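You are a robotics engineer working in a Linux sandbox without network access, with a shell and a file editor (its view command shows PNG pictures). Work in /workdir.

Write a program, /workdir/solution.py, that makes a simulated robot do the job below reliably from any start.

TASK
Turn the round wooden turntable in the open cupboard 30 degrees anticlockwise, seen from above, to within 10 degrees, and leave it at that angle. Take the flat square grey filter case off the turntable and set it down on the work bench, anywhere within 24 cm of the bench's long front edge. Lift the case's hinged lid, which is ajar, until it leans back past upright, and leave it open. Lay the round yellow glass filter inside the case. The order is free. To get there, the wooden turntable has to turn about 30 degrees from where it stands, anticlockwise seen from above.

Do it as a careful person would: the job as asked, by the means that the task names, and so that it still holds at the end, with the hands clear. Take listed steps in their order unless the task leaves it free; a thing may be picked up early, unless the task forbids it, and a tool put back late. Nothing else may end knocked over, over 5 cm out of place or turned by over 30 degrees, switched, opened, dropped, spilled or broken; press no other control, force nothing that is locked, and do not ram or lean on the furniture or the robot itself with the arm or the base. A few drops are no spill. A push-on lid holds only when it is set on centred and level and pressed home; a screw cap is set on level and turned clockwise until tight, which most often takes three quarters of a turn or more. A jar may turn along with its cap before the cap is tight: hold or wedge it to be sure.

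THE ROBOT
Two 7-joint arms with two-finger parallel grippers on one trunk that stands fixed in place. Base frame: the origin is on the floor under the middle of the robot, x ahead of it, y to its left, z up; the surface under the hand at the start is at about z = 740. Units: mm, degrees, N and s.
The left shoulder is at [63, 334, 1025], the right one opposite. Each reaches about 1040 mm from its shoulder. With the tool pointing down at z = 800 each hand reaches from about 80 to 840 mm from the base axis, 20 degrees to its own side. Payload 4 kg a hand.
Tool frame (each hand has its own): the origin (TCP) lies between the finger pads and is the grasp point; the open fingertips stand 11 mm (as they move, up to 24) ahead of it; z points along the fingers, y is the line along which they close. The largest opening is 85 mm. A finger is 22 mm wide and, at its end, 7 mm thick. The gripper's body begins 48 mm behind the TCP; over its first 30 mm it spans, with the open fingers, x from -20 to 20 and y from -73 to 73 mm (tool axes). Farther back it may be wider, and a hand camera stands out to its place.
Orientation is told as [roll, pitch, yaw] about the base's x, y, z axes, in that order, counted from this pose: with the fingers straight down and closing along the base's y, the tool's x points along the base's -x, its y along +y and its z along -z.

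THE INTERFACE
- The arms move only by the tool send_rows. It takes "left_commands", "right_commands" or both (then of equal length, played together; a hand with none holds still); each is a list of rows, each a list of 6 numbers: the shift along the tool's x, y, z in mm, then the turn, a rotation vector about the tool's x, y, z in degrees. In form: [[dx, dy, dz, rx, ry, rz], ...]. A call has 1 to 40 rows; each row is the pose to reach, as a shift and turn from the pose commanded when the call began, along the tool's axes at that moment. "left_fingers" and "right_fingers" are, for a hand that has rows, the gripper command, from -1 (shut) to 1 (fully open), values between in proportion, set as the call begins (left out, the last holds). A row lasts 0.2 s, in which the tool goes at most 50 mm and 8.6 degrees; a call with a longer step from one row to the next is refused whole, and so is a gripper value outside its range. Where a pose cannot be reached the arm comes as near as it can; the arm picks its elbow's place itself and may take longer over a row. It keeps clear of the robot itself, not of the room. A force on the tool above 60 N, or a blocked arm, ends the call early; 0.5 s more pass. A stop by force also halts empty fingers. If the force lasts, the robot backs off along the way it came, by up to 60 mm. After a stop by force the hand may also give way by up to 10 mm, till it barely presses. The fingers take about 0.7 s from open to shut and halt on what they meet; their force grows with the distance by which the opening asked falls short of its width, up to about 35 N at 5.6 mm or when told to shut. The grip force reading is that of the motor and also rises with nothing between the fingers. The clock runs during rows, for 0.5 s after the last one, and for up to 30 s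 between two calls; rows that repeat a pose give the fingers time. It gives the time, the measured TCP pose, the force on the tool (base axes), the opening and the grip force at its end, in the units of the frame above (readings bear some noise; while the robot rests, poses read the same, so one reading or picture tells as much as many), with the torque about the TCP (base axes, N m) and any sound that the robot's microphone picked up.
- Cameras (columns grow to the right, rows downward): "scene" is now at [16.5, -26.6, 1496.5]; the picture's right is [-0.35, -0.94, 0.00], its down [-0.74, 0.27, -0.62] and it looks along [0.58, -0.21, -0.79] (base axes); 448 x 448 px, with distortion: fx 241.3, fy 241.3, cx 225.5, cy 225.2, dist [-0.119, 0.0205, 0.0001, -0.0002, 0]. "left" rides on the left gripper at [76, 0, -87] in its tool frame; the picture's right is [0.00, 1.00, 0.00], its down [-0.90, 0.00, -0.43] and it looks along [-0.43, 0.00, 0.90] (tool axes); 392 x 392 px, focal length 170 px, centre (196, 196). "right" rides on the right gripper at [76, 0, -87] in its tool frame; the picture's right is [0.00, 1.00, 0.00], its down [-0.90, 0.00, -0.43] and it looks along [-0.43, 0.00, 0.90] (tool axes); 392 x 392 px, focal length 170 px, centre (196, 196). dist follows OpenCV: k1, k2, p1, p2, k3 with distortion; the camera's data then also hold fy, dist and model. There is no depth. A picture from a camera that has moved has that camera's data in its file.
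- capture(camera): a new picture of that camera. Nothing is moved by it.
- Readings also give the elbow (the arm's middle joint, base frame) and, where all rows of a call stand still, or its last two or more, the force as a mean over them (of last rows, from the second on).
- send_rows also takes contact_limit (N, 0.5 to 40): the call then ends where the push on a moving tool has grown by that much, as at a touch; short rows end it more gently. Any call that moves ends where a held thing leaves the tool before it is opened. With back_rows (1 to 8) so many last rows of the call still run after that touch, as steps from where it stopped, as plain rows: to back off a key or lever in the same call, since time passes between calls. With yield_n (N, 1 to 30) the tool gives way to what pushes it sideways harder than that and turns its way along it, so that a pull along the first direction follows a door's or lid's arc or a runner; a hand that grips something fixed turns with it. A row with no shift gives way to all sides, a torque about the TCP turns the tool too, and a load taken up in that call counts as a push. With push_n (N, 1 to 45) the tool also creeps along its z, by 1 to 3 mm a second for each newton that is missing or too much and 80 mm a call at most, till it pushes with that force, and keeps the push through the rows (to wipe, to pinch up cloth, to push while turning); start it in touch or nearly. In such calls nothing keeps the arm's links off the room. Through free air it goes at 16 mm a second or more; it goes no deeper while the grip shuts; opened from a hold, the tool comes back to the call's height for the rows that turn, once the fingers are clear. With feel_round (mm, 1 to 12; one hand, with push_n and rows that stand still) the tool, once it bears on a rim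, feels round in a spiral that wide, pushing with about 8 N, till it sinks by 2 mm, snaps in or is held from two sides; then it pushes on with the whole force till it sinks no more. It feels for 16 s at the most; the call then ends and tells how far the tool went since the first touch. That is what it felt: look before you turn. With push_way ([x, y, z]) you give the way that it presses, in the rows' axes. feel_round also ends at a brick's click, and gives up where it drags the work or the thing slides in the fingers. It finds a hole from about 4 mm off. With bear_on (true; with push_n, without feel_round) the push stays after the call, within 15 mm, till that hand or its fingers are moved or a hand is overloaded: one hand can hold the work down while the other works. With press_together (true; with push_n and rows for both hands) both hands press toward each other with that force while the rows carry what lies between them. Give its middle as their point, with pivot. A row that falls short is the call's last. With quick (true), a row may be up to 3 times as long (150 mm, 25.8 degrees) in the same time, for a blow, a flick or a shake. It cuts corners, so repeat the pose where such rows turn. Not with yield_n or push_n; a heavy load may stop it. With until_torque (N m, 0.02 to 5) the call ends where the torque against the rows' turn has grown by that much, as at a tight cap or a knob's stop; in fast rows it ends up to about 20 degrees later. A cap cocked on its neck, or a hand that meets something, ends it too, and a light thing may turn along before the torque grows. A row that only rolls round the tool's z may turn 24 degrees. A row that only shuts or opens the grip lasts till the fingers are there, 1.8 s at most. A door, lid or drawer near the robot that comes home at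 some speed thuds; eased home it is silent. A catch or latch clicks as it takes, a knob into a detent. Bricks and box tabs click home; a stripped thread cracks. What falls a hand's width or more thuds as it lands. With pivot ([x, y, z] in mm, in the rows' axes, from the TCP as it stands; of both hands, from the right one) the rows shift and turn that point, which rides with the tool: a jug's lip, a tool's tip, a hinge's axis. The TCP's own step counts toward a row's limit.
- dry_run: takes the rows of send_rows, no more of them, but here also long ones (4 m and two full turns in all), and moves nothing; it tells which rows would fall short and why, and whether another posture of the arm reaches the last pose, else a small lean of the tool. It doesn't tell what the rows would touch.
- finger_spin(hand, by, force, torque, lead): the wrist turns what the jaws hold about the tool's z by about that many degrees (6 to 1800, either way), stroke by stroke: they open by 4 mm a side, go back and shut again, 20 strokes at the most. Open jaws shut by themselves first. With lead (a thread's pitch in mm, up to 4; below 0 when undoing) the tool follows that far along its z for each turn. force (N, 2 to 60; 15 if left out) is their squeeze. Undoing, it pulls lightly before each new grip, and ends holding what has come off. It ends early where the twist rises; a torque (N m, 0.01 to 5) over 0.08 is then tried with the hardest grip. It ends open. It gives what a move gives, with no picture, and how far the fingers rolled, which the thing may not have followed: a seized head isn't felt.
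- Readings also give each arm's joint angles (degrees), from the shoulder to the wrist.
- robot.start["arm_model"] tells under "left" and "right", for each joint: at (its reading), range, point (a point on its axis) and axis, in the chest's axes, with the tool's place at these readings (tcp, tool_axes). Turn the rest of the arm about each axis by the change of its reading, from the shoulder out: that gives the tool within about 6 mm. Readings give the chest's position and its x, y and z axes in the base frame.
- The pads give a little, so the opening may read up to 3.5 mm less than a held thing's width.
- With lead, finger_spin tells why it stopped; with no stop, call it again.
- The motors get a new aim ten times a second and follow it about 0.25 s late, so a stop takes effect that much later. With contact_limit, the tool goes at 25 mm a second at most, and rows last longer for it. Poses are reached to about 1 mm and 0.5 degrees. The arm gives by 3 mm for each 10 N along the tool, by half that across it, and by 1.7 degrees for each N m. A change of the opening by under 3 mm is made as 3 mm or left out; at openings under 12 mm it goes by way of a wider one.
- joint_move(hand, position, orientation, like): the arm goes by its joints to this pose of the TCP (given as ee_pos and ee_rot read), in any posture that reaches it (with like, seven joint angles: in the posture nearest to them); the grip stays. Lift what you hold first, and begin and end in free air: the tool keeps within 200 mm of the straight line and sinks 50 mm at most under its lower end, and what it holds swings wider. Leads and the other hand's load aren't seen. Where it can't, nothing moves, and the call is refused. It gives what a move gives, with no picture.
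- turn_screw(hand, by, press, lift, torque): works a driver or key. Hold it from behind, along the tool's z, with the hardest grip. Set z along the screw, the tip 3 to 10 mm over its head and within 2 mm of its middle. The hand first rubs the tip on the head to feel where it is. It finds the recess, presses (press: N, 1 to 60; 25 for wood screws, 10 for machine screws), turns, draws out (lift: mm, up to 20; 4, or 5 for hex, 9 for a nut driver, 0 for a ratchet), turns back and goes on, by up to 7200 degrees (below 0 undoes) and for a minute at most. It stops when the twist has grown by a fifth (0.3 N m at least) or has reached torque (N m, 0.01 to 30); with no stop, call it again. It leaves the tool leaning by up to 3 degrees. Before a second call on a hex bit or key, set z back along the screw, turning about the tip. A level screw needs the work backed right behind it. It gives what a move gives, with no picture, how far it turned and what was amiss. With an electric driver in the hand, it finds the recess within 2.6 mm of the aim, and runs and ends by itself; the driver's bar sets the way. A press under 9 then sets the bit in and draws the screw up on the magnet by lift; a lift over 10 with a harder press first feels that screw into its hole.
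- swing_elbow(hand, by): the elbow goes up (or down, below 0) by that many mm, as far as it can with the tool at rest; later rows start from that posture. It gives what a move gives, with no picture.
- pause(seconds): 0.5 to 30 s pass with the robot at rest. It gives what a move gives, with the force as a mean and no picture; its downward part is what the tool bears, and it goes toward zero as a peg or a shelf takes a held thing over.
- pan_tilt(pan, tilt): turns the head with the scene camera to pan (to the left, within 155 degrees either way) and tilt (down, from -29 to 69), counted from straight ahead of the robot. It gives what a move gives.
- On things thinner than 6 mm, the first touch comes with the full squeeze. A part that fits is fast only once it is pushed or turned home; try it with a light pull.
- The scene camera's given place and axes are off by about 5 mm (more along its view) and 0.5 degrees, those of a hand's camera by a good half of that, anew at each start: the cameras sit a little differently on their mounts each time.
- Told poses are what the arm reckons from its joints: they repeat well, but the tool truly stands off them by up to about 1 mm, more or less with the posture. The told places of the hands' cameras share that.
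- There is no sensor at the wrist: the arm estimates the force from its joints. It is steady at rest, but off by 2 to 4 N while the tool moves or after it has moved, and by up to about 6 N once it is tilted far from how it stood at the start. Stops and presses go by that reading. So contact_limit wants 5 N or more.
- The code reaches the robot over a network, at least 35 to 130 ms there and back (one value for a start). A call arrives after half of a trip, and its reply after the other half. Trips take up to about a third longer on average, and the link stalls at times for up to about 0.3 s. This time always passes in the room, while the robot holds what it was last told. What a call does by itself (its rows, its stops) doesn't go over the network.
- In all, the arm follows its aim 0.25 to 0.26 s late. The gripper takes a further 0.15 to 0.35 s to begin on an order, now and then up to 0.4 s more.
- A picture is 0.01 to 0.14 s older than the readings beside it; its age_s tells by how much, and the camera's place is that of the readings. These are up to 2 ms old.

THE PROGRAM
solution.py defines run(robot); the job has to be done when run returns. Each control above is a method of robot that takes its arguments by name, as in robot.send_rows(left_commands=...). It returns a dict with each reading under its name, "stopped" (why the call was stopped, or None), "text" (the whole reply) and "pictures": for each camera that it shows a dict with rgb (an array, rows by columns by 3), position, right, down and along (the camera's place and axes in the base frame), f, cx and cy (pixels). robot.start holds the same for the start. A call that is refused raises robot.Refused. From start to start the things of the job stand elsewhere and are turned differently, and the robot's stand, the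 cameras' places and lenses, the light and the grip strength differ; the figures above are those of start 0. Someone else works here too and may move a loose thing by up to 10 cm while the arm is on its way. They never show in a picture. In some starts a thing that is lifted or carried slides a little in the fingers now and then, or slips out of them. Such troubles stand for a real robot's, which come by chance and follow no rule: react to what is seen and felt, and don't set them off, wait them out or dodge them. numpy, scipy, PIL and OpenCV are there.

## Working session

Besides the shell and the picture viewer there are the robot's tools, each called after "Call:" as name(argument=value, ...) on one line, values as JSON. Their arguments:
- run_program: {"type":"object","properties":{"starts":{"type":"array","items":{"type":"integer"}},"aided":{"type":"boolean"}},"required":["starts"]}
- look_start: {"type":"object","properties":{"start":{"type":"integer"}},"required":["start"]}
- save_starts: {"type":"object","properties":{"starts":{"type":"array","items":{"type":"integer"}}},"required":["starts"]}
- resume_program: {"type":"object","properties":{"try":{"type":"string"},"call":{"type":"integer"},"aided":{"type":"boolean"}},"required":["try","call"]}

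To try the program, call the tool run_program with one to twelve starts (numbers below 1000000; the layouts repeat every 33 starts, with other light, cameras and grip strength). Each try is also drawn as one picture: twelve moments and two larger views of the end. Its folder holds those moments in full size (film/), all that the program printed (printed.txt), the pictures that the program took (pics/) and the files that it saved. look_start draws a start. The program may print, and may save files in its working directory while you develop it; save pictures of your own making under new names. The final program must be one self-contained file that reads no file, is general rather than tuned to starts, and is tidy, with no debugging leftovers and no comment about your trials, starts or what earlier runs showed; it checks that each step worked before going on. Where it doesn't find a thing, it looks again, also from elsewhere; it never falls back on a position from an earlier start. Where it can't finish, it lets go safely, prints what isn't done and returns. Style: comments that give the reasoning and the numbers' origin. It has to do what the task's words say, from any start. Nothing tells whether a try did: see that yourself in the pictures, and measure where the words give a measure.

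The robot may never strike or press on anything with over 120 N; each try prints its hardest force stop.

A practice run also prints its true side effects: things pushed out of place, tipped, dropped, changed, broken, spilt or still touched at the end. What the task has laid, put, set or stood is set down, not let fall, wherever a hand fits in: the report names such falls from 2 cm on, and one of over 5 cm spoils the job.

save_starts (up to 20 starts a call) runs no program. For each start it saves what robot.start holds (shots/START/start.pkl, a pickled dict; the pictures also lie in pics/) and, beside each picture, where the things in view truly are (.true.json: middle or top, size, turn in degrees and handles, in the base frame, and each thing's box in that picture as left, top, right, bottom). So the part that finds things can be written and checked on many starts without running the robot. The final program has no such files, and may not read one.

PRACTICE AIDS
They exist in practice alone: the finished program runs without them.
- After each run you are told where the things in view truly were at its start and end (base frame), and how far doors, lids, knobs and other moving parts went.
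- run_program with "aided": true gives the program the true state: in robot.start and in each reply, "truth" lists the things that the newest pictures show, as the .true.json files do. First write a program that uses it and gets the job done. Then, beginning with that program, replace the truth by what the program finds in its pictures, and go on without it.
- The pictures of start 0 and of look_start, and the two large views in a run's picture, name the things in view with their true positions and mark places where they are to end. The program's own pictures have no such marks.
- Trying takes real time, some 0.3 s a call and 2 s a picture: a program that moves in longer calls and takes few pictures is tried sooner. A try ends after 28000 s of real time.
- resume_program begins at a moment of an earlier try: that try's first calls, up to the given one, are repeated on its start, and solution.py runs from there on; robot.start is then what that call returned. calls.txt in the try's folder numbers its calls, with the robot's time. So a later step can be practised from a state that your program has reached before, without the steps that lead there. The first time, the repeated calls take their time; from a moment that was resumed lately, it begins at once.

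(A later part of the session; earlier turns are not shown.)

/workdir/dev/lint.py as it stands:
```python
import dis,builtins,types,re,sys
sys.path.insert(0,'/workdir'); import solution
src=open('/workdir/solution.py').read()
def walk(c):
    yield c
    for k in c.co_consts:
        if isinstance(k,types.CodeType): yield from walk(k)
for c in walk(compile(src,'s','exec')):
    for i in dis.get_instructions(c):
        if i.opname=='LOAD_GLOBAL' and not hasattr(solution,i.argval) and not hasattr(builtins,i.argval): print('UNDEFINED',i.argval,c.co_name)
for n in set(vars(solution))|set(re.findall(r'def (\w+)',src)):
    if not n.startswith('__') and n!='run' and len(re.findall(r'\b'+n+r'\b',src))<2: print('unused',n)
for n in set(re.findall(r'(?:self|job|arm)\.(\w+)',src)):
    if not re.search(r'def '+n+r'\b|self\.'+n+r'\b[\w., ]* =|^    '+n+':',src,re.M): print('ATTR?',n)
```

Call:
run_program(starts=[33,35,40,47,48,50,53,55,58,65])

```text
start 33: the program ran to its end; ended at 205 s after 91 calls; force stops 0; side effects: none; picture: runs/017_start33/film.png
truly, at the start (base frame, mm): wooden turntable middle [910.0, -190.0, 973.0], turned to -0.0 degrees (shut 0.0, open 360.0); grey filter case middle [834.0, -85.0, 990.0], turned -135.0 degrees; bench front strip top [315.0, 0.0, 740.0], turned -90.0 degrees; grey filter case lid middle [838.0, -88.0, 1020.0], turned to 24.6 degrees (shut 0.0, open 125.0); yellow filter middle [250.0, 65.0, 743.0], turned 54.0 degrees; grey filter case top [835.0, -85.0, 986.0], turned -135.0 degrees; wide-angle lens front cap middle [482.0, 68.0, 841.0], turned -70.0 degrees; cupboard wing latch middle [540.0, -545.0, 1172.0], turned to 90.0 degrees (shut 0.0, open 90.0); wide-angle lens focus ring middle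 [482.0, 68.0, 804.0], turned to 0.0 degrees (shut 0.0, open 120.0); wide-angle lens middle [482.0, 68.0, 792.0], turned -70.0 degrees; reportage lens front cap middle [572.0, 0.0, 829.0], turned -82.0 degrees; ultra-wide lens front cap middle [480.0, -70.0, 799.0], turned -115.0 degrees
truly, at the end (base frame, mm): wooden turntable middle [910.0, -190.0, 973.0], turned to 29.7 degrees (shut 0.0, open 360.0); grey filter case middle [321.0, -266.0, 747.0], turned 180.0 degrees; bench front strip top [315.0, 0.0, 740.0], turned -90.0 degrees; grey filter case lid middle [321.0, -339.0, 798.0], turned to 118.2 degrees (shut 0.0, open 125.0); yellow filter middle [323.0, -270.0, 747.0], turned 144.0 degrees; grey filter case top [321.0, -266.0, 743.0], turned 180.0 degrees; ultra-wide lens front cap middle [480.0, -70.0, 799.0], turned -115.0 degrees; ultra-wide lens focus ring middle [480.0, -70.0, 787.0], turned to 0.0 degrees (shut 0.0, open 120.0); ultra-wide lens middle [480.0, -70.0, 771.0], turned -115.0 degrees; right cupboard door middle [646.0, -455.0, 990.0], turned to 128.0 degrees (shut 0.0, open 128.0); wide-angle lens front cap middle [482.0, 68.0, 841.0], turned -70.0 degrees; reportage lens front cap middle [572.0, 0.0, 829.0], turned -82.0 degrees; wide-angle lens focus ring middle [482.0, 68.0, 804.0], turned to 0.0 degrees (shut 0.0, open 120.0); reportage lens focus ring middle [572.0, 0.0, 799.0], turned to 0.0 degrees (shut 0.0, open 120.0); wide-angle lens middle [482.0, 68.0, 792.0], turned -70.0 degrees; reportage lens middle [572.0, 0.0, 786.0], turned -82.0 degrees
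truly, parts that move: wooden turntable turns from 0 (shut) to 360 (open) degrees: -0 at the start, -0 to 29.7 on the way, 29.7 at the end; grey filter case lid turns from 0 (shut) to 125 (open) degrees: 24.6 at the start, 24.2 to 118.2 on the way, 118.2 at the end; cupboard wing latch turns from 0 (shut) to 90 (open) degrees: 90 at the start, 90 to 90 on the way, 90 at the end; wide-angle lens focus ring turns from 0 (shut) to 120 (open) degrees: 0 at the start, 0 to 0 on the way, 0 at the end; right cupboard door turns from 0 (shut) to 128 (open) degrees: 128 at the start, 128 to 128 on the way, 128 at the end; telephoto lens aperture ring turns from 0 (shut) to 51 (open) degrees: 0 at the start, 0 to 0 on the way, 0 at the end; portrait lens focus ring turns from 0 (shut) to 120 (open) degrees: 0 at the start, 0 to 0 on the way, 0 at the end; telephoto lens focus ring turns from 0 (shut) to 120 (open) degrees: 0 at the start, 0 to 0 on the way, 0 at the end
Done: turntable at 30 degrees, lid at 118 degrees.

start 35: the program ran to its end; ended at 206 s after 94 calls; force stops 0; side effects: none; picture: runs/017_start35/film.png
truly, at the start (base frame, mm): wooden turntable middle [910.0, -140.0, 973.0], turned to -0.0 degrees (shut 0.0, open 360.0); grey filter case middle [834.0, -35.0, 990.0], turned -135.0 degrees; bench front strip top [315.0, 50.0, 740.0], turned -90.0 degrees; grey filter case lid middle [838.0, -38.0, 1020.0], turned to 24.6 degrees (shut 0.0, open 125.0); yellow filter middle [234.0, 153.0, 743.0], turned 10.0 degrees; grey filter case top [835.0, -35.0, 986.0], turned -135.0 degrees; wide-angle lens front cap middle [482.0, 118.0, 841.0], turned -70.0 degrees; cupboard wing latch middle [540.0, -495.0, 1172.0], turned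 to 90.0 degrees (shut 0.0, open 90.0); wide-angle lens focus ring middle [482.0, 118.0, 804.0], turned to 0.0 degrees (shut 0.0, open 120.0); wide-angle lens middle [482.0, 118.0, 792.0], turned -70.0 degrees; reportage lens front cap middle [572.0, 50.0, 829.0], turned -82.0 degrees; ultra-wide lens front cap middle [480.0, -20.0, 799.0], turned -115.0 degrees
truly, at the end (base frame, mm): wooden turntable middle [910.0, -140.0, 973.0], turned to 29.0 degrees (shut 0.0, open 360.0); grey filter case middle [327.0, -270.0, 747.0], turned 180.0 degrees; bench front strip top [315.0, 50.0, 740.0], turned -90.0 degrees; grey filter case lid middle [327.0, -343.0, 797.0], turned to 118.4 degrees (shut 0.0, open 125.0); yellow filter middle [328.0, -271.0, 747.0], turned 100.0 degrees; grey filter case top [327.0, -270.0, 743.0], turned 180.0 degrees; ultra-wide lens front cap middle [480.0, -20.0, 799.0], turned -115.0 degrees; right cupboard door middle [646.0, -405.0, 990.0], turned to 128.0 degrees (shut 0.0, open 128.0); ultra-wide lens focus ring middle [480.0, -20.0, 787.0], turned to 0.0 degrees (shut 0.0, open 120.0); ultra-wide lens middle [480.0, -20.0, 771.0], turned -115.0 degrees; ultra-wide lens aperture ring middle [480.0, -20.0, 760.0], turned to 0.0 degrees (shut 0.0, open 51.0); reportage lens front cap middle [572.0, 50.0, 829.0], turned -82.0 degrees; camera battery middle [506.0, -541.0, 750.0], turned -70.0 degrees; wide-angle lens front cap middle [482.0, 118.0, 841.0], turned -70.0 degrees; reportage lens focus ring middle [572.0, 50.0, 799.0], turned to 0.0 degrees (shut 0.0, open 120.0)
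truly, parts that move: wooden turntable turns from 0 (shut) to 360 (open) degrees: -0 at the start, -0.1 to 29 on the way, 29 at the end; grey filter case lid turns from 0 (shut) to 125 (open) degrees: 24.6 at the start, 23.7 to 118.8 on the way, 118.4 at the end; cupboard wing latch turns from 0 (shut) to 90 (open) degrees: 90 at the start, 90 to 90 on the way, 90 at the end; wide-angle lens focus ring turns from 0 (shut) to 120 (open) degrees: 0 at the start, 0 to 0 on the way, 0 at the end; right cupboard door turns from 0 (shut) to 128 (open) degrees: 128 at the start, 128 to 128 on the way, 128 at the end; telephoto lens aperture ring turns from 0 (shut) to 51 (open) degrees: 0 at the start, 0 to 0 on the way, 0 at the end; telephoto lens focus ring turns from 0 (shut) to 120 (open) degrees: 0 at the start, 0 to 0 on the way, 0 at the end; ultra-wide lens focus ring turns from 0 (shut) to 120 (open) degrees: 0 at the start, 0 to 0 on the way, 0 at the end
Done: turntable at 29 degrees, lid at 120 degrees.

start 40: the program ran to its end; ended at 163 s after 68 calls; force stops 0; side effects: none; picture: runs/017_start40/film.png
truly, at the start (base frame, mm): wooden turntable middle [910.0, -240.0, 973.0], turned to -0.0 degrees (shut 0.0, open 360.0); grey filter case middle [834.0, -135.0, 990.0], turned -135.0 degrees; bench front strip top [315.0, -50.0, 740.0], turned -90.0 degrees; grey filter case lid middle [838.0, -138.0, 1020.0], turned to 24.6 degrees (shut 0.0, open 125.0); yellow filter middle [346.0, 39.0, 743.0], turned 44.0 degrees; grey filter case top [835.0, -135.0, 986.0], turned -135.0 degrees; cupboard wing latch middle [540.0, -595.0, 1172.0], turned to 90.0 degrees (shut 0.0, open 90.0); wide-angle lens front cap middle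 [482.0, 18.0, 841.0], turned -70.0 degrees; wide-angle lens focus ring middle [482.0, 18.0, 804.0], turned to 0.0 degrees (shut 0.0, open 120.0); right cupboard door middle [646.0, -505.0, 990.0], turned to 128.0 degrees (shut 0.0, open 128.0); wide-angle lens middle [482.0, 18.0, 792.0], turned -70.0 degrees; reportage lens front cap middle [572.0, -50.0, 829.0], turned -82.0 degrees
truly, at the end (base frame, mm): wooden turntable middle [910.0, -240.0, 973.0], turned to 28.5 degrees (shut 0.0, open 360.0); grey filter case middle [793.0, -184.0, 990.0], turned -106.0 degrees; bench front strip top [315.0, -50.0, 740.0], turned -90.0 degrees; grey filter case lid middle [798.0, -185.0, 1020.0], turned to 24.6 degrees (shut 0.0, open 125.0); yellow filter middle [346.0, 39.0, 743.0], turned 44.0 degrees; grey filter case top [794.0, -184.0, 986.0], turned -106.0 degrees; ultra-wide lens front cap middle [480.0, -120.0, 799.0], turned -115.0 degrees; ultra-wide lens focus ring middle [480.0, -120.0, 787.0], turned to 0.0 degrees (shut 0.0, open 120.0); ultra-wide lens middle [480.0, -120.0, 771.0], turned -115.0 degrees; ultra-wide lens aperture ring middle [480.0, -120.0, 760.0], turned to 0.0 degrees (shut 0.0, open 51.0); wide-angle lens front cap middle [482.0, 18.0, 841.0], turned -70.0 degrees; reportage lens front cap middle [572.0, -50.0, 829.0], turned -82.0 degrees; wide-angle lens focus ring middle [482.0, 18.0, 804.0], turned to 0.0 degrees (shut 0.0, open 120.0); wide-angle lens middle [482.0, 18.0, 792.0], turned -70.0 degrees; reportage lens focus ring middle [572.0, -50.0, 799.0], turned to 0.0 degrees (shut 0.0, open 120.0); reportage lens middle [572.0, -50.0, 786.0], turned -82.0 degrees
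truly, parts that move: wooden turntable turns from 0 (shut) to 360 (open) degrees: -0 at the start, -0 to 28.5 on the way, 28.5 at the end; grey filter case lid turns from 0 (shut) to 125 (open) degrees: 24.6 at the start, 24.6 to 24.6 on the way, 24.6 at the end; cupboard wing latch turns from 0 (shut) to 90 (open) degrees: 90 at the start, 90 to 90 on the way, 90 at the end; wide-angle lens focus ring turns from 0 (shut) to 120 (open) degrees: 0 at the start, 0 to 0 on the way, 0 at the end; right cupboard door turns from 0 (shut) to 128 (open) degrees: 128 at the start, 128 to 128 on the way, 128 at the end; ultra-wide lens focus ring turns from 0 (shut) to 120 (open) degrees: 0 at the start, 0 to 0 on the way, 0 at the end; reportage lens focus ring turns from 0 (shut) to 120 (open) degrees: 0 at the start, 0 to 0 on the way, 0 at the end; macro lens aperture ring turns from 0 (shut) to 60 (open) degrees: 0 at the start, 0 to 0 on the way, 0 at the end
setting the case on the bench: it found no way there; nothing moved
setting the case on the bench: it found no way there; nothing moved
setting the case on the bench: it found no way there; nothing moved
setting the case on the bench: it found no way there; nothing moved
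setting the case on the bench: it found no way there; nothing moved
turning the turntable: it found no way there; nothing moved
turning the turntable: it found no way there; nothing moved
Not done: setting the case on the bench, opening the lid, laying the filter in the case

start 47: the program ran to its end; ended at 224 s after 95 calls; force stops 0; side effects: none; picture: runs/017_start47/film.png
truly, at the start (base frame, mm): wooden turntable middle [910.0, -190.0, 973.0], turned to -0.0 degrees (shut 0.0, open 360.0); grey filter case middle [822.0, -103.0, 990.0], turned -81.0 degrees; bench front strip top [315.0, 0.0, 740.0], turned -90.0 degrees; grey filter case lid middle [827.0, -102.0, 1020.0], turned to 24.6 degrees (shut 0.0, open 125.0); yellow filter middle [327.0, 82.0, 743.0], turned -137.0 degrees; grey filter case top [823.0, -103.0, 986.0], turned -81.0 degrees; wide-angle lens front cap middle [482.0, 68.0, 841.0], turned -70.0 degrees; cupboard wing latch middle [540.0, -545.0, 1172.0], turned to 90.0 degrees (shut 0.0, open 90.0); wide-angle lens focus ring middle [482.0, 68.0, 804.0], turned to 0.0 degrees (shut 0.0, open 120.0); wide-angle lens middle [482.0, 68.0, 792.0], turned -70.0 degrees; reportage lens front cap middle [572.0, 0.0, 829.0], turned -82.0 degrees
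truly, at the end (base frame, mm): wooden turntable middle [910.0, -190.0, 973.0], turned to 28.8 degrees (shut 0.0, open 360.0); grey filter case middle [328.0, -267.0, 747.0], turned 179.0 degrees; bench front strip top [315.0, 0.0, 740.0], turned -90.0 degrees; grey filter case lid middle [327.0, -340.0, 798.0], turned to 118.2 degrees (shut 0.0, open 125.0); yellow filter middle [328.0, -266.0, 747.0], turned -46.0 degrees; grey filter case top [328.0, -267.0, 743.0], turned 179.0 degrees; ultra-wide lens front cap middle [480.0, -70.0, 799.0], turned -115.0 degrees; ultra-wide lens focus ring middle [480.0, -70.0, 787.0], turned to 0.0 degrees (shut 0.0, open 120.0); ultra-wide lens middle [480.0, -70.0, 771.0], turned -115.0 degrees; right cupboard door middle [646.0, -455.0, 990.0], turned to 128.0 degrees (shut 0.0, open 128.0); cupboard wing latch middle [540.0, -545.0, 1172.0], turned to 90.0 degrees (shut 0.0, open 90.0); wide-angle lens front cap middle [482.0, 68.0, 841.0], turned -70.0 degrees; reportage lens front cap middle [572.0, 0.0, 829.0], turned -82.0 degrees; reportage lens focus ring middle [572.0, 0.0, 799.0], turned to 0.0 degrees (shut 0.0, open 120.0); wide-angle lens focus ring middle [482.0, 68.0, 804.0], turned to 0.0 degrees (shut 0.0, open 120.0); wide-angle lens middle [482.0, 68.0, 792.0], turned -70.0 degrees
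truly, parts that move: wooden turntable turns from 0 (shut) to 360 (open) degrees: -0 at the start, -0 to 28.8 on the way, 28.8 at the end; grey filter case lid turns from 0 (shut) to 125 (open) degrees: 24.6 at the start, 23.7 to 118.2 on the way, 118.2 at the end; cupboard wing latch turns from 0 (shut) to 90 (open) degrees: 90 at the start, 90 to 90 on the way, 90 at the end; wide-angle lens focus ring turns from 0 (shut) to 120 (open) degrees: 0 at the start, 0 to 0 on the way, 0 at the end; right cupboard door turns from 0 (shut) to 128 (open) degrees: 128 at the start, 128 to 128 on the way, 128 at the end; telephoto lens aperture ring turns from 0 (shut) to 51 (open) degrees: 0 at the start, 0 to 0 on the way, 0 at the end; portrait lens focus ring turns from 0 (shut) to 120 (open) degrees: 0 at the start, 0 to 0 on the way, 0 at the end; telephoto lens focus ring turns from 0 (shut) to 120 (open) degrees: 0 at the start, 0 to 0 on the way, 0 at the end
Done: turntable at 29 degrees, lid at 118 degrees.

start 48: the program ran to its end; ended at 360 s after 156 calls; force stops 0; side effects: none; picture: runs/017_start48/film.png
truly, at the start (base frame, mm): wooden turntable middle [910.0, -190.0, 973.0], turned to -0.0 degrees (shut 0.0, open 360.0); grey filter case middle [854.0, -118.0, 990.0], turned -72.0 degrees; bench front strip top [315.0, 0.0, 740.0], turned -90.0 degrees; grey filter case lid middle [859.0, -117.0, 1020.0], turned to 24.6 degrees (shut 0.0, open 125.0); yellow filter middle [321.0, 82.0, 743.0], turned -117.0 degrees; grey filter case top [855.0, -118.0, 986.0], turned -72.0 degrees; wide-angle lens front cap middle [482.0, 68.0, 841.0], turned -70.0 degrees; wide-angle lens focus ring middle [482.0, 68.0, 804.0],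 turned to 0.0 degrees (shut 0.0, open 120.0); cupboard wing latch middle [540.0, -545.0, 1172.0], turned to 90.0 degrees (shut 0.0, open 90.0); wide-angle lens middle [482.0, 68.0, 792.0], turned -70.0 degrees; reportage lens front cap middle [572.0, 0.0, 829.0], turned -82.0 degrees; ultra-wide lens front cap middle [480.0, -70.0, 799.0], turned -115.0 degrees
truly, at the end (base frame, mm): wooden turntable middle [910.0, -190.0, 973.0], turned to 29.0 degrees (shut 0.0, open 360.0); grey filter case middle [314.0, -267.0, 747.0], turned -179.0 degrees; bench front strip top [315.0, 0.0, 740.0], turned -90.0 degrees; grey filter case lid middle [315.0, -340.0, 798.0], turned to 118.1 degrees (shut 0.0, open 125.0); yellow filter middle [321.0, 82.0, 743.0], turned -117.0 degrees; grey filter case top [314.0, -268.0, 743.0], turned -179.0 degrees; ultra-wide lens front cap middle [476.0, -72.0, 799.0], turned -111.0 degrees; ultra-wide lens focus ring middle [476.0, -72.0, 787.0], turned to 0.0 degrees (shut 0.0, open 120.0); ultra-wide lens middle [476.0, -72.0, 771.0], turned -111.0 degrees; ultra-wide lens aperture ring middle [476.0, -72.0, 760.0], turned to 0.0 degrees (shut 0.0, open 51.0); right cupboard door middle [646.0, -455.0, 990.0], turned to 128.0 degrees (shut 0.0, open 128.0); wide-angle lens front cap middle [482.0, 68.0, 841.0], turned -70.0 degrees; reportage lens front cap middle [572.0, 0.0, 829.0], turned -82.0 degrees; wide-angle lens focus ring middle [482.0, 68.0, 804.0], turned to 0.0 degrees (shut 0.0, open 120.0); reportage lens focus ring middle [572.0, 0.0, 799.0], turned to 0.0 degrees (shut 0.0, open 120.0); wide-angle lens middle [482.0, 68.0, 792.0], turned -70.0 degrees
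truly, parts that move: wooden turntable turns from 0 (shut) to 360 (open) degrees: -0 at the start, -0 to 29 on the way, 29 at the end; grey filter case lid turns from 0 (shut) to 125 (open) degrees: 24.6 at the start, 24.5 to 118.3 on the way, 118.1 at the end; wide-angle lens focus ring turns from 0 (shut) to 120 (open) degrees: 0 at the start, 0 to 0 on the way, 0 at the end; cupboard wing latch turns from 0 (shut) to 90 (open) degrees: 90 at the start, 90 to 90 on the way, 90 at the end; right cupboard door turns from 0 (shut) to 128 (open) degrees: 128 at the start, 128 to 128 on the way, 128 at the end; ultra-wide lens focus ring turns from 0 (shut) to 120 (open) degrees: 0 at the start, 0 to 0 on the way, 0 at the end; reportage lens focus ring turns from 0 (shut) to 120 (open) degrees: 0 at the start, 0 to 0 on the way, 0 at the end; ultra-wide lens aperture ring turns from 0 (shut) to 51 (open) degrees: 0 at the start, 0 to 0 on the way, 0 at the end
setting the case on the bench: it found no way there; nothing moved
setting the case on the bench: the case is no longer where it was
setting the case on the bench: stopped (right hand): the held thing left the tool; the commanded pose is now the measured one
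laying the filter in the case: there is no free way for the arm
laying the filter in the case: there is no free way for the arm
laying the filter in the case: there is no free way for the arm
laying the filter in the case: there is no free way for the arm
laying the filter in the case: there is no free way for the arm
Not done: laying the filter in the case

start 50: the program ran to its end; ended at 224 s after 108 calls; force stops 0; side effects: none; picture: runs/017_start50/film.png
truly, at the start (base frame, mm): wooden turntable middle [910.0, -240.0, 973.0], turned to -0.0 degrees (shut 0.0, open 360.0); grey filter case middle [834.0, -135.0, 990.0], turned -135.0 degrees; bench front strip top [315.0, -50.0, 740.0], turned -90.0 degrees; grey filter case lid middle [838.0, -138.0, 1020.0], turned to 24.6 degrees (shut 0.0, open 125.0); yellow filter middle [226.0, 29.0, 743.0], turned -176.0 degrees; grey filter case top [835.0, -135.0, 986.0], turned -135.0 degrees; wide-angle lens front cap middle [482.0, 18.0, 841.0], turned -70.0 degrees; cupboard wing latch middle [540.0, -595.0, 1172.0], turned to 90.0 degrees (shut 0.0, open 90.0)
truly, at the end (base frame, mm): wooden turntable middle [910.0, -240.0, 973.0], turned to 29.2 degrees (shut 0.0, open 360.0); grey filter case middle [325.0, -266.0, 747.0], turned 179.0 degrees; bench front strip top [315.0, -50.0, 740.0], turned -90.0 degrees; grey filter case lid middle [324.0, -339.0, 797.0], turned to 118.7 degrees (shut 0.0, open 125.0); yellow filter middle [327.0, -269.0, 747.0], turned -86.0 degrees; grey filter case top [325.0, -267.0, 743.0], turned 179.0 degrees; ultra-wide lens front cap middle [480.0, -120.0, 799.0], turned -115.0 degrees; ultra-wide lens focus ring middle [480.0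, -120.0, 787.0], turned to 0.0 degrees (shut 0.0, open 120.0); ultra-wide lens middle [480.0, -120.0, 771.0], turned -115.0 degrees; ultra-wide lens aperture ring middle [480.0, -120.0, 760.0], turned to 0.0 degrees (shut 0.0, open 51.0); wide-angle lens front cap middle [482.0, 18.0, 841.0], turned -70.0 degrees; reportage lens front cap middle [572.0, -50.0, 829.0], turned -82.0 degrees; wide-angle lens focus ring middle [482.0, 18.0, 804.0], turned to 0.0 degrees (shut 0.0, open 120.0); wide-angle lens middle [482.0, 18.0, 792.0], turned -70.0 degrees; reportage lens focus ring middle [572.0, -50.0, 799.0], turned to 0.0 degrees (shut 0.0, open 120.0); reportage lens middle [572.0, -50.0, 786.0], turned -82.0 degrees
truly, parts that move: wooden turntable turns from 0 (shut) to 360 (open) degrees: -0 at the start, -0 to 29.2 on the way, 29.2 at the end; grey filter case lid turns from 0 (shut) to 125 (open) degrees: 24.6 at the start, 24.3 to 118.7 on the way, 118.7 at the end; cupboard wing latch turns from 0 (shut) to 90 (open) degrees: 90 at the start, 90 to 90 on the way, 90 at the end; right cupboard door turns from 0 (shut) to 128 (open) degrees: 128 at the start, 128 to 128 on the way, 128 at the end; left cupboard door turns from 0 (shut) to 125 (open) degrees: 0 at the start, 0 to 0 on the way, 0 at the end; macro lens aperture ring turns from 0 (shut) to 60 (open) degrees: 0 at the start, 0 to 0 on the way, 0 at the end; macro lens focus ring turns from 0 (shut) to 120 (open) degrees: 0 at the start, 0 to 0 on the way, 0 at the end; wide-angle lens focus ring turns from 0 (shut) to 120 (open) degrees: 0 at the start, 0 to 0 on the way, 0 at the end
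laying the filter in the case: 1.0023529411764707 is not a number from -1 to 1
Done: turntable at 30 degrees, lid at 119 degrees.

start 53: the program ran to its end; ended at 200 s after 91 calls; force stops 0; side effects: none; picture: runs/017_start53/film.png
truly, at the start (base frame, mm): wooden turntable middle [910.0, -190.0, 973.0], turned to -0.0 degrees (shut 0.0, open 360.0); grey filter case middle [834.0, -85.0, 990.0], turned -135.0 degrees; bench front strip top [315.0, 0.0, 740.0], turned -90.0 degrees; grey filter case lid middle [838.0, -88.0, 1020.0], turned to 24.6 degrees (shut 0.0, open 125.0); yellow filter middle [373.0, 120.0, 743.0], turned 79.0 degrees; grey filter case top [835.0, -85.0, 986.0], turned -135.0 degrees; wide-angle lens front cap middle [482.0, 68.0, 841.0], turned -70.0 degrees; cupboard wing latch middle [540.0, -545.0, 1172.0], turned to 90.0 degrees (shut 0.0, open 90.0); wide-angle lens focus ring middle [482.0, 68.0, 804.0], turned to 0.0 degrees (shut 0.0, open 120.0); wide-angle lens middle [482.0, 68.0, 792.0], turned -70.0 degrees; reportage lens front cap middle [572.0, 0.0, 829.0], turned -82.0 degrees
truly, at the end (base frame, mm): wooden turntable middle [910.0, -190.0, 973.0], turned to 29.3 degrees (shut 0.0, open 360.0); grey filter case middle [327.0, -267.0, 747.0], turned -179.0 degrees; bench front strip top [315.0, 0.0, 740.0], turned -90.0 degrees; grey filter case lid middle [328.0, -340.0, 797.0], turned to 118.4 degrees (shut 0.0, open 125.0); yellow filter middle [329.0, -267.0, 747.0], turned 168.0 degrees; grey filter case top [327.0, -267.0, 743.0], turned -179.0 degrees; ultra-wide lens front cap middle [480.0, -70.0, 799.0], turned -115.0 degrees; ultra-wide lens focus ring middle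 [480.0, -70.0, 787.0], turned to 0.0 degrees (shut 0.0, open 120.0); ultra-wide lens middle [480.0, -70.0, 771.0], turned -115.0 degrees; right cupboard door middle [646.0, -455.0, 990.0], turned to 128.0 degrees (shut 0.0, open 128.0); cupboard wing latch middle [540.0, -545.0, 1172.0], turned to 90.0 degrees (shut 0.0, open 90.0); wide-angle lens front cap middle [482.0, 68.0, 841.0], turned -70.0 degrees; reportage lens front cap middle [572.0, 0.0, 829.0], turned -82.0 degrees; wide-angle lens focus ring middle [482.0, 68.0, 804.0], turned to 0.0 degrees (shut 0.0, open 120.0); reportage lens focus ring middle [572.0, 0.0, 799.0], turned to 0.0 degrees (shut 0.0, open 120.0); wide-angle lens middle [482.0, 68.0, 792.0], turned -70.0 degrees
truly, parts that move: wooden turntable turns from 0 (shut) to 360 (open) degrees: -0 at the start, -0 to 29.3 on the way, 29.3 at the end; grey filter case lid turns from 0 (shut) to 125 (open) degrees: 24.6 at the start, 22 to 118.4 on the way, 118.4 at the end; cupboard wing latch turns from 0 (shut) to 90 (open) degrees: 90 at the start, 90 to 90 on the way, 90 at the end; wide-angle lens focus ring turns from 0 (shut) to 120 (open) degrees: 0 at the start, 0 to 0 on the way, 0 at the end; right cupboard door turns from 0 (shut) to 128 (open) degrees: 128 at the start, 128 to 128 on the way, 128 at the end; telephoto lens aperture ring turns from 0 (shut) to 51 (open) degrees: 0 at the start, 0 to 0 on the way, 0 at the end; portrait lens focus ring turns from 0 (shut) to 120 (open) degrees: 0 at the start, 0 to 0 on the way, 0 at the end; telephoto lens focus ring turns from 0 (shut) to 120 (open) degrees: 0 at the start, 0 to 0 on the way, 0 at the end
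Done: turntable at 30 degrees, lid at 117 degrees.

start 55: the program ran to its end; ended at 201 s after 95 calls; force stops 0; side effects: none; picture: runs/017_start55/film.png
truly, at the start (base frame, mm): wooden turntable middle [910.0, -140.0, 973.0], turned to -0.0 degrees (shut 0.0, open 360.0); grey filter case middle [834.0, -35.0, 990.0], turned -135.0 degrees; bench front strip top [315.0, 50.0, 740.0], turned -90.0 degrees; grey filter case lid middle [838.0, -38.0, 1020.0], turned to 24.6 degrees (shut 0.0, open 125.0); yellow filter middle [374.0, 85.0, 743.0], turned 153.0 degrees; grey filter case top [835.0, -35.0, 986.0], turned -135.0 degrees; cupboard wing latch middle [540.0, -495.0, 1172.0], turned to 90.0 degrees (shut 0.0, open 90.0); wide-angle lens front cap middle [482.0, 118.0, 841.0], turned -70.0 degrees; right cupboard door middle [646.0, -405.0, 990.0], turned to 128.0 degrees (shut 0.0, open 128.0)
truly, at the end (base frame, mm): wooden turntable middle [910.0, -140.0, 973.0], turned to 28.8 degrees (shut 0.0, open 360.0); grey filter case middle [325.0, -270.0, 747.0], turned -180.0 degrees; bench front strip top [315.0, 50.0, 740.0], turned -90.0 degrees; grey filter case lid middle [326.0, -343.0, 798.0], turned to 118.1 degrees (shut 0.0, open 125.0); yellow filter middle [325.0, -271.0, 747.0], turned -117.0 degrees; grey filter case top [325.0, -270.0, 743.0], turned -180.0 degrees; ultra-wide lens front cap middle [480.0, -20.0, 799.0], turned -115.0 degrees; right cupboard door middle [646.0, -405.0, 990.0], turned to 128.0 degrees (shut 0.0, open 128.0); ultra-wide lens focus ring middle [480.0, -20.0, 787.0], turned to 0.0 degrees (shut 0.0, open 120.0); ultra-wide lens middle [480.0, -20.0, 771.0], turned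 -115.0 degrees; ultra-wide lens aperture ring middle [480.0, -20.0, 760.0], turned to 0.0 degrees (shut 0.0, open 51.0); reportage lens front cap middle [572.0, 50.0, 829.0], turned -82.0 degrees; camera battery middle [506.0, -541.0, 750.0], turned -70.0 degrees; wide-angle lens front cap middle [482.0, 118.0, 841.0], turned -70.0 degrees; reportage lens focus ring middle [572.0, 50.0, 799.0], turned to 0.0 degrees (shut 0.0, open 120.0)
truly, parts that move: wooden turntable turns from 0 (shut) to 360 (open) degrees: -0 at the start, -0 to 28.8 on the way, 28.8 at the end; grey filter case lid turns from 0 (shut) to 125 (open) degrees: 24.6 at the start, 23.9 to 118.1 on the way, 118.1 at the end; cupboard wing latch turns from 0 (shut) to 90 (open) degrees: 90 at the start, 90 to 90 on the way, 90 at the end; right cupboard door turns from 0 (shut) to 128 (open) degrees: 128 at the start, 128 to 128 on the way, 128 at the end; telephoto lens aperture ring turns from 0 (shut) to 51 (open) degrees: 0 at the start, 0 to 0 on the way, 0 at the end; ultra-wide lens focus ring turns from 0 (shut) to 120 (open) degrees: 0 at the start, 0 to 0 on the way, 0 at the end; ultra-wide lens aperture ring turns from 0 (shut) to 51 (open) degrees: 0 at the start, 0 to 0 on the way, 0 at the end; reportage lens focus ring turns from 0 (shut) to 120 (open) degrees: 0 at the start, 0 to 0 on the way, 0 at the end
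Done: turntable at 28 degrees, lid at 121 degrees.

start 58: the program ran to its end; ended at 196 s after 93 calls; force stops 0; side effects: none; picture: runs/017_start58/film.png
truly, at the start (base frame, mm): wooden turntable middle [910.0, -240.0, 973.0], turned to -0.0 degrees (shut 0.0, open 360.0); grey filter case middle [834.0, -135.0, 990.0], turned -135.0 degrees; bench front strip top [315.0, -50.0, 740.0], turned -90.0 degrees; grey filter case lid middle [838.0, -138.0, 1020.0], turned to 24.6 degrees (shut 0.0, open 125.0); yellow filter middle [371.0, 10.0, 743.0], turned 104.0 degrees; grey filter case top [835.0, -135.0, 986.0], turned -135.0 degrees; wide-angle lens front cap middle [482.0, 18.0, 841.0], turned -70.0 degrees; wide-angle lens focus ring middle [482.0, 18.0, 804.0], turned to 0.0 degrees (shut 0.0, open 120.0); wide-angle lens middle [482.0, 18.0, 792.0], turned -70.0 degrees; reportage lens front cap middle [572.0, -50.0, 829.0], turned -82.0 degrees
truly, at the end (base frame, mm): wooden turntable middle [910.0, -240.0, 973.0], turned to 29.6 degrees (shut 0.0, open 360.0); grey filter case middle [327.0, -269.0, 747.0], turned -180.0 degrees; bench front strip top [315.0, -50.0, 740.0], turned -90.0 degrees; grey filter case lid middle [327.0, -342.0, 797.0], turned to 118.4 degrees (shut 0.0, open 125.0); yellow filter middle [327.0, -269.0, 747.0], turned -171.0 degrees; grey filter case top [327.0, -269.0, 743.0], turned -180.0 degrees; ultra-wide lens front cap middle [480.0, -120.0, 799.0], turned -115.0 degrees; ultra-wide lens focus ring middle [480.0, -120.0, 787.0], turned to 0.0 degrees (shut 0.0, open 120.0); ultra-wide lens middle [480.0, -120.0, 771.0], turned -115.0 degrees; ultra-wide lens aperture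 ring middle [480.0, -120.0, 760.0], turned to 0.0 degrees (shut 0.0, open 51.0); wide-angle lens front cap middle [482.0, 18.0, 841.0], turned -70.0 degrees; reportage lens front cap middle [572.0, -50.0, 829.0], turned -82.0 degrees; wide-angle lens focus ring middle [482.0, 18.0, 804.0], turned to 0.0 degrees (shut 0.0, open 120.0); wide-angle lens middle [482.0, 18.0, 792.0], turned -70.0 degrees; reportage lens focus ring middle [572.0, -50.0, 799.0], turned to 0.0 degrees (shut 0.0, open 120.0); reportage lens middle [572.0, -50.0, 786.0], turned -82.0 degrees
truly, parts that move: wooden turntable turns from 0 (shut) to 360 (open) degrees: -0 at the start, -0 to 29.6 on the way, 29.6 at the end; grey filter case lid turns from 0 (shut) to 125 (open) degrees: 24.6 at the start, 24.1 to 118.5 on the way, 118.4 at the end; wide-angle lens focus ring turns from 0 (shut) to 120 (open) degrees: 0 at the start, 0 to 0 on the way, 0 at the end; cupboard wing latch turns from 0 (shut) to 90 (open) degrees: 90 at the start, 90 to 90 on the way, 90 at the end; right cupboard door turns from 0 (shut) to 128 (open) degrees: 128 at the start, 128 to 128 on the way, 128 at the end; telephoto lens aperture ring turns from 0 (shut) to 51 (open) degrees: 0 at the start, 0 to 0 on the way, 0 at the end; portrait lens focus ring turns from 0 (shut) to 120 (open) degrees: 0 at the start, 0 to 0 on the way, 0 at the end; telephoto lens focus ring turns from 0 (shut) to 120 (open) degrees: 0 at the start, 0 to 0 on the way, 0 at the end
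Done: turntable at 30 degrees, lid at 123 degrees.

start 65: the program ran to its end; ended at 231 s after 100 calls; force stops 0; side effects: none; picture: runs/017_start65/film.png
truly, at the start (base frame, mm): wooden turntable middle [910.0, -190.0, 973.0], turned to -0.0 degrees (shut 0.0, open 360.0); grey filter case middle [844.0, -119.0, 990.0], turned -56.0 degrees; bench front strip top [315.0, 0.0, 740.0], turned -90.0 degrees; grey filter case lid middle [848.0, -116.0, 1020.0], turned to 24.6 degrees (shut 0.0, open 125.0); yellow filter middle [360.0, 64.0, 743.0], turned 110.0 degrees; grey filter case top [845.0, -118.0, 986.0], turned -56.0 degrees; wide-angle lens front cap middle [482.0, 68.0, 841.0], turned -70.0 degrees; cupboard wing latch middle [540.0, -545.0, 1172.0], turned to 90.0 degrees (shut 0.0, open 90.0); ultra-wide lens front cap middle [480.0, -70.0, 799.0], turned -115.0 degrees; wide-angle lens focus ring middle [482.0, 68.0, 804.0], turned to 0.0 degrees (shut 0.0, open 120.0)
truly, at the end (base frame, mm): wooden turntable middle [910.0, -190.0, 973.0], turned to 28.6 degrees (shut 0.0, open 360.0); grey filter case middle [324.0, -320.0, 747.0], turned -105.0 degrees; bench front strip top [315.0, 0.0, 740.0], turned -90.0 degrees; grey filter case lid middle [395.0, -339.0, 797.0], turned to 118.6 degrees (shut 0.0, open 125.0); yellow filter middle [326.0, -319.0, 747.0], turned -160.0 degrees; grey filter case top [325.0, -320.0, 743.0], turned -105.0 degrees; ultra-wide lens front cap middle [480.0, -70.0, 799.0], turned -115.0 degrees; ultra-wide lens focus ring middle [480.0, -70.0, 787.0], turned to 0.0 degrees (shut 0.0, open 120.0); ultra-wide lens middle [480.0, -70.0, 771.0], turned -115.0 degrees;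 right cupboard door middle [646.0, -455.0, 990.0], turned to 128.0 degrees (shut 0.0, open 128.0); wide-angle lens front cap middle [482.0, 68.0, 841.0], turned -70.0 degrees; reportage lens front cap middle [572.0, 0.0, 829.0], turned -82.0 degrees; wide-angle lens focus ring middle [482.0, 68.0, 804.0], turned to 0.0 degrees (shut 0.0, open 120.0); reportage lens focus ring middle [572.0, 0.0, 799.0], turned to 0.0 degrees (shut 0.0, open 120.0); wide-angle lens middle [482.0, 68.0, 792.0], turned -70.0 degrees; reportage lens middle [572.0, 0.0, 786.0], turned -82.0 degrees
truly, parts that move: wooden turntable turns from 0 (shut) to 360 (open) degrees: -0 at the start, -0.1 to 28.6 on the way, 28.6 at the end; grey filter case lid turns from 0 (shut) to 125 (open) degrees: 24.6 at the start, 23.2 to 118.7 on the way, 118.6 at the end; cupboard wing latch turns from 0 (shut) to 90 (open) degrees: 90 at the start, 90 to 90 on the way, 90 at the end; wide-angle lens focus ring turns from 0 (shut) to 120 (open) degrees: 0 at the start, 0 to 0 on the way, 0 at the end; right cupboard door turns from 0 (shut) to 128 (open) degrees: 128 at the start, 128 to 128 on the way, 128 at the end; telephoto lens aperture ring turns from 0 (shut) to 51 (open) degrees: 0 at the start, 0 to 0 on the way, 0 at the end; telephoto lens focus ring turns from 0 (shut) to 120 (open) degrees: 0 at the start, 0 to 0 on the way, 0 at the end; portrait lens focus ring turns from 0 (shut) to 120 (open) degrees: 0 at the start, 0 to 0 on the way, 0 at the end
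Done: turntable at 28 degrees, lid at 116 degrees.
```

```bash
cd /workdir && ls dev dev/src && cat dev/lg.sh dev/build.sh && wc -l dev/src/* && cat dev/src/10_geometry.py dev/src/40_room.py
```

```text
dev:
build.sh
cam.py
common.py
e1.py
e2.py
e3.py
e4.py
e5.py
ed.py
kin.py
last.sh
lg.sh
lib0.py
lint.py
mimic.py
mont.py
mounts.pkl
scan.py
src
t1.py
t10.py
t11.py
t12.py
t13.py
t14.py
t2.py
t3.py
t4.py
t5.py
t6.py
t7.py
t8.py
t9.py
t_ba.py
t_ba2.py
t_plan.py
t_plan2.py
t_plan3.py
u1.py
u2.py
u3.py
u4.py
u5.py

dev/src:
10_geometry.py
20_vision.py
30_things.py
35_bench.py
40_room.py
50_arm.py
60_ways.py
70_job.py
x_collect.py
x_dbg.py
x_log.py
#!/bin/bash
# lg.sh run pattern before after
grep -m${5:-1} -B${3:-5} -A${4:-5} -- "$2" /workdir/runs/$1/log.txt | sed 's/ q\[[^]]*\] *$//; s/stopped in row \([0-9]*\) (right hand): the force on the tool changed.*tool got/TOUCH\1/; s/view_from\///; s/\/hand_view//; s/\.0\([],]\)/\1/g; s/  */ /g; s/ None / /' | cut -c1-190
#!/bin/bash
cd /workdir; cat dev/src/[0-9]*.py > solution.py; [ "$1" = dbg ] && cat dev/src/x_dbg.py >> solution.py; python dev/lint.py && wc -l solution.py
  173 dev/src/10_geometry.py
   84 dev/src/20_vision.py
  170 dev/src/30_things.py
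   38 dev/src/35_bench.py
   85 dev/src/40_room.py
  241 dev/src/50_arm.py
   69 dev/src/60_ways.py
  410 dev/src/70_job.py
   74 dev/src/x_collect.py
   43 dev/src/x_dbg.py
    6 dev/src/x_log.py
 1393 total
"""Turn the turntable, bring the filter case to the bench, open it, lay the yellow filter in.

The right arm does all the work and the left one stands aside. Where things are comes from
the pictures; the constants are the sizes of things and of the hand. Units: mm, degrees, N.
"""

import itertools
from contextlib import contextmanager, suppress
from dataclasses import dataclass, replace
from operator import itemgetter

import cv2
import numpy as np
from scipy import ndimage
from scipy.spatial.transform import Rotation

# ---------------------------------------------------------------------------------------
# What the task asks
# ---------------------------------------------------------------------------------------

TURN_GOAL = 30.0
TURN_SLACK = 4.0        # well inside the 10 degrees allowed
STRIP_DEPTH = 240.0     # the case has to stand this near to the bench's front edge
LID_GOAL = 118.0        # leaves room for the hand over the tray; the hinge stops at 125
LID_ENOUGH = 105.0      # clearly past upright

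# ---------------------------------------------------------------------------------------
# Sizes, as measured on the things and on the hand
# ---------------------------------------------------------------------------------------

BENCH_Z = 740.0
TABLE_RADIUS, TABLE_THICK = 165.0, 20.0
TABLE_OVER_BENCH = 243.0            # height of the turntable's top on the cupboard's shelf
TRAY_HALF, TRAY_HIGH, WALL = 47.0, 14.0, 3.0
HINGE = np.array([-48.0, 0.0, 15.0])    # in the case's frame, see Case
LID_LONG = 95.0
LID_AJAR = 25.0
FILTER_RADIUS, FILTER_THICK = 31.5, 7.0
GLASS_RADIUS = 27.0
PAD_HALF = 11.0                     # half the width of a finger
FULL_GAP = 85.0

X, Y, UP = np.eye(3)
TOOL_DOWN = np.diag([-1.0, 1.0, -1.0])  # the tool's axes at roll = pitch = yaw = 0


class Trouble(Exception):
    """A step did not work; the text says what was seen or felt."""


class NoRoom(Trouble):
    """A move was not begun, since it would come too near to something."""

    def __str__(self):
        return "there is no free way for the arm"


# ---------------------------------------------------------------------------------------
# Geometry
# ---------------------------------------------------------------------------------------

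def norm(v):
    return np.linalg.norm(v, axis=-1)


def unit(v):
    v = np.asarray(v, float)
    return v / np.maximum(norm(v), 1e-9)[..., None]


def wrap(angle, period=360.0):
    return (angle + period / 2) % period - period / 2


def heading(azimuth):
    a = np.radians(azimuth)
    return np.stack([np.cos(a), np.sin(a), np.zeros_like(a)], axis=-1)


def azimuth_of(v):
    return float(np.degrees(np.arctan2(v[1], v[0])))


def spin(rotation_vector):
    return Rotation.from_rotvec(rotation_vector, degrees=True).as_matrix()


def spin_vector(matrix):
    return Rotation.from_matrix(matrix).as_rotvec(degrees=True)


@dataclass(frozen=True)
class Pose:
    """A frame: its origin p and its axes as the columns of R."""
    p: np.ndarray
    R: np.ndarray

    def __matmul__(self, other):
        return Pose(self.p + self.R @ other.p, self.R @ other.R)

    def inverse(self):
        return Pose(-self.R.T @ self.p, self.R.T)

    def place(self, points):
        return np.asarray(points, float) @ self.R.T + self.p

    def local(self, points):
        return (points - self.p) @ self.R

    def shifted(self, by):
        return Pose(self.p + by, self.R)

    def backed(self, distance, ceiling=np.inf):
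        """Moved back along its own z, though to no greater height than the ceiling."""
        return Pose(np.minimum(self.p - distance * self.R[:, 2], [np.inf, np.inf, ceiling]), self.R)

    def turned(self, rotation_vector, about):
        turn = spin(rotation_vector)
        return Pose(about + turn @ (self.p - about), turn @ self.R)


def upright(p, azimuth):
    return Pose(np.asarray(p, float), spin(azimuth * UP))


def pointing(p, azimuth, dip, roll=0.0):
    """The tool with its fingers toward an azimuth, dipping; at roll 0 the camera is on top."""
    return Pose(np.asarray(p, float),
                spin(azimuth * UP) @ spin((dip - 270.0) * Y) @ spin((roll + 180.0) * UP))


def subdivided(poses, step, turn_step):
    """The poses after the first, with straight moves between them cut into short ones."""
    fine = []
    for a, b in zip(poses, poses[1:]):
        turn = spin_vector(b.R @ a.R.T)
        count = int(np.ceil(max(norm(b.p - a.p) / step, norm(turn) / turn_step, 1)))
        fine += [Pose(a.p + s * (b.p - a.p), spin(s * turn) @ a.R)
                 for s in np.arange(1, count + 1) / count]
    return fine


def arc(pose, axis, about, angle):
    """Poses on a circle about an axis; chords of 3 degrees stay within 0.1 mm of it."""
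    count = int(np.ceil(max(abs(angle) / 3.0, 1)))
    return [pose.turned(axis * angle * k / count, about) for k in range(1, count + 1)]


def tip_lead(gap):
    """How far the fingertips stand ahead of the TCP: they swing on links 57 mm long."""
    return np.sqrt(57.15 ** 2 - (gap / 2 - 4.9) ** 2) - 32.5


@dataclass(frozen=True)
class Case:
    """The filter case. Its frame: middle of the underside, x from the hinge to the tab."""
    pose: Pose
    lid: float

    @property
    def facing(self):
        return azimuth_of(self.pose.R[:, 0])

    @property
    def tilt(self):
        return float(np.degrees(np.arccos(np.clip(self.pose.R[2, 2], -1, 1))))

    @property
    def lid_pose(self):
        """The lid's frame: middle of the hinge, x along the lid, z out of its labelled face."""
        return self.pose @ Pose(HINGE, spin(-self.lid * Y))


# ---------------------------------------------------------------------------------------
# The room, as distances to what the arm must not touch
# ---------------------------------------------------------------------------------------

def box(pose, low, high):
    """A solid as a function: the distance of points from a box, negative inside."""
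    middle, half = (np.add(high, low)) / 2, np.subtract(high, low) / 2

    def distance(points):
        over = np.abs(pose.local(points) - middle) - half
        return norm(np.maximum(over, 0)) + np.minimum(over.max(axis=-1), 0)
    return distance


def drum(top, radius, height):
    def distance(points):
        out = norm(points[..., :2] - top[:2]) - radius
        over = np.abs(points[..., 2] - top[2] + height / 2) - height / 2
        return np.hypot(np.maximum(out, 0), np.maximum(over, 0)) + np.minimum(np.maximum(out, over), 0)
    return distance


def rod(a, b, radius):
    def distance(points):
        along = np.clip((points - a) @ (b - a) / ((b - a) @ (b - a)), 0, 1)
        return norm(points - a - along[..., None] * (b - a)) - radius
    return distance


def cupboard_solids(frame):
    """The cupboard round the middle of the turntable's top, x pointing into it."""
    door = frame @ upright([-125, -155, 0], 218)
    return [box(frame, (-140, 175, -243), (300, 700, 250)),     # the shut left half
            box(frame, (-140, -210, -243), (300, -145, 250)),   # right side
            box(frame, (-150, -220, 205), (300, 700, 250)),     # top
            box(frame, (-80, -220, 250), (300, 700, 500)),      # what stands on it
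            box(frame, (-95, -210, -243), (300, 700, -33)),     # shelf and what is under it
            box(frame, (-140, -210, -243), (300, 700, -190)),   # sill
            box(frame, (-185, 225, -170), (-140, 255, -20)),    # handle of the shut door
            box(door, (0, -15, -243), (370, 60, 225))]          # the open door


def case_solids(case):
    return [box(case.pose, (-TRAY_HALF, -TRAY_HALF, 0), (TRAY_HALF, TRAY_HALF, TRAY_HIGH)),
            box(case.lid_pose, (0, -TRAY_HALF, -2), (LID_LONG + 8, TRAY_HALF, 2))]


def clutter_solid(views, low, high, filter_place):
    """What else stands on the bench: all space between two corners that no view sees through."""
    cell = 8.0
    cells = np.stack(np.meshgrid(*map(np.arange, low, high, [cell] * 3), indexing="ij"), axis=-1)
    free = np.any([bare_bench(view, cells.reshape(len(cells), -1, 3)) for view in views], axis=0)
    free = free.reshape(cells.shape[:3]) | (norm((cells - filter_place)[..., :2]) < FILTER_RADIUS + 12)
    # Nothing floats, though a lens overhangs its foot by up to two cells.
    free |= ndimage.minimum_filter(np.logical_or.accumulate(free, axis=2), size=(5, 5, 1))
    field = ndimage.distance_transform_edt(free, sampling=cell)

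    def distance(points):
        within = np.clip(points, low, high)
        index = np.moveaxis((within - low) / cell, -1, 0)
        return np.hypot(ndimage.map_coordinates(field, index, order=1, mode="nearest"),
                        norm(points - within)) - cell / 2
    return distance


class Room(dict):
    """Lists of solids by name."""

    def distance(self, points, names=None):
        nearest = np.full(points.shape[:-1], 1e3)
        for name in self if names is None else names:
            for solid in self.get(name, ()):
                nearest = np.minimum(nearest, solid(points))
        return nearest

    @contextmanager
    def without(self, name):
        """For plans in which that thing will be elsewhere or in the hand."""
        solids = self.pop(name)
        try:
            yield
        finally:
            self[name] = solids
```

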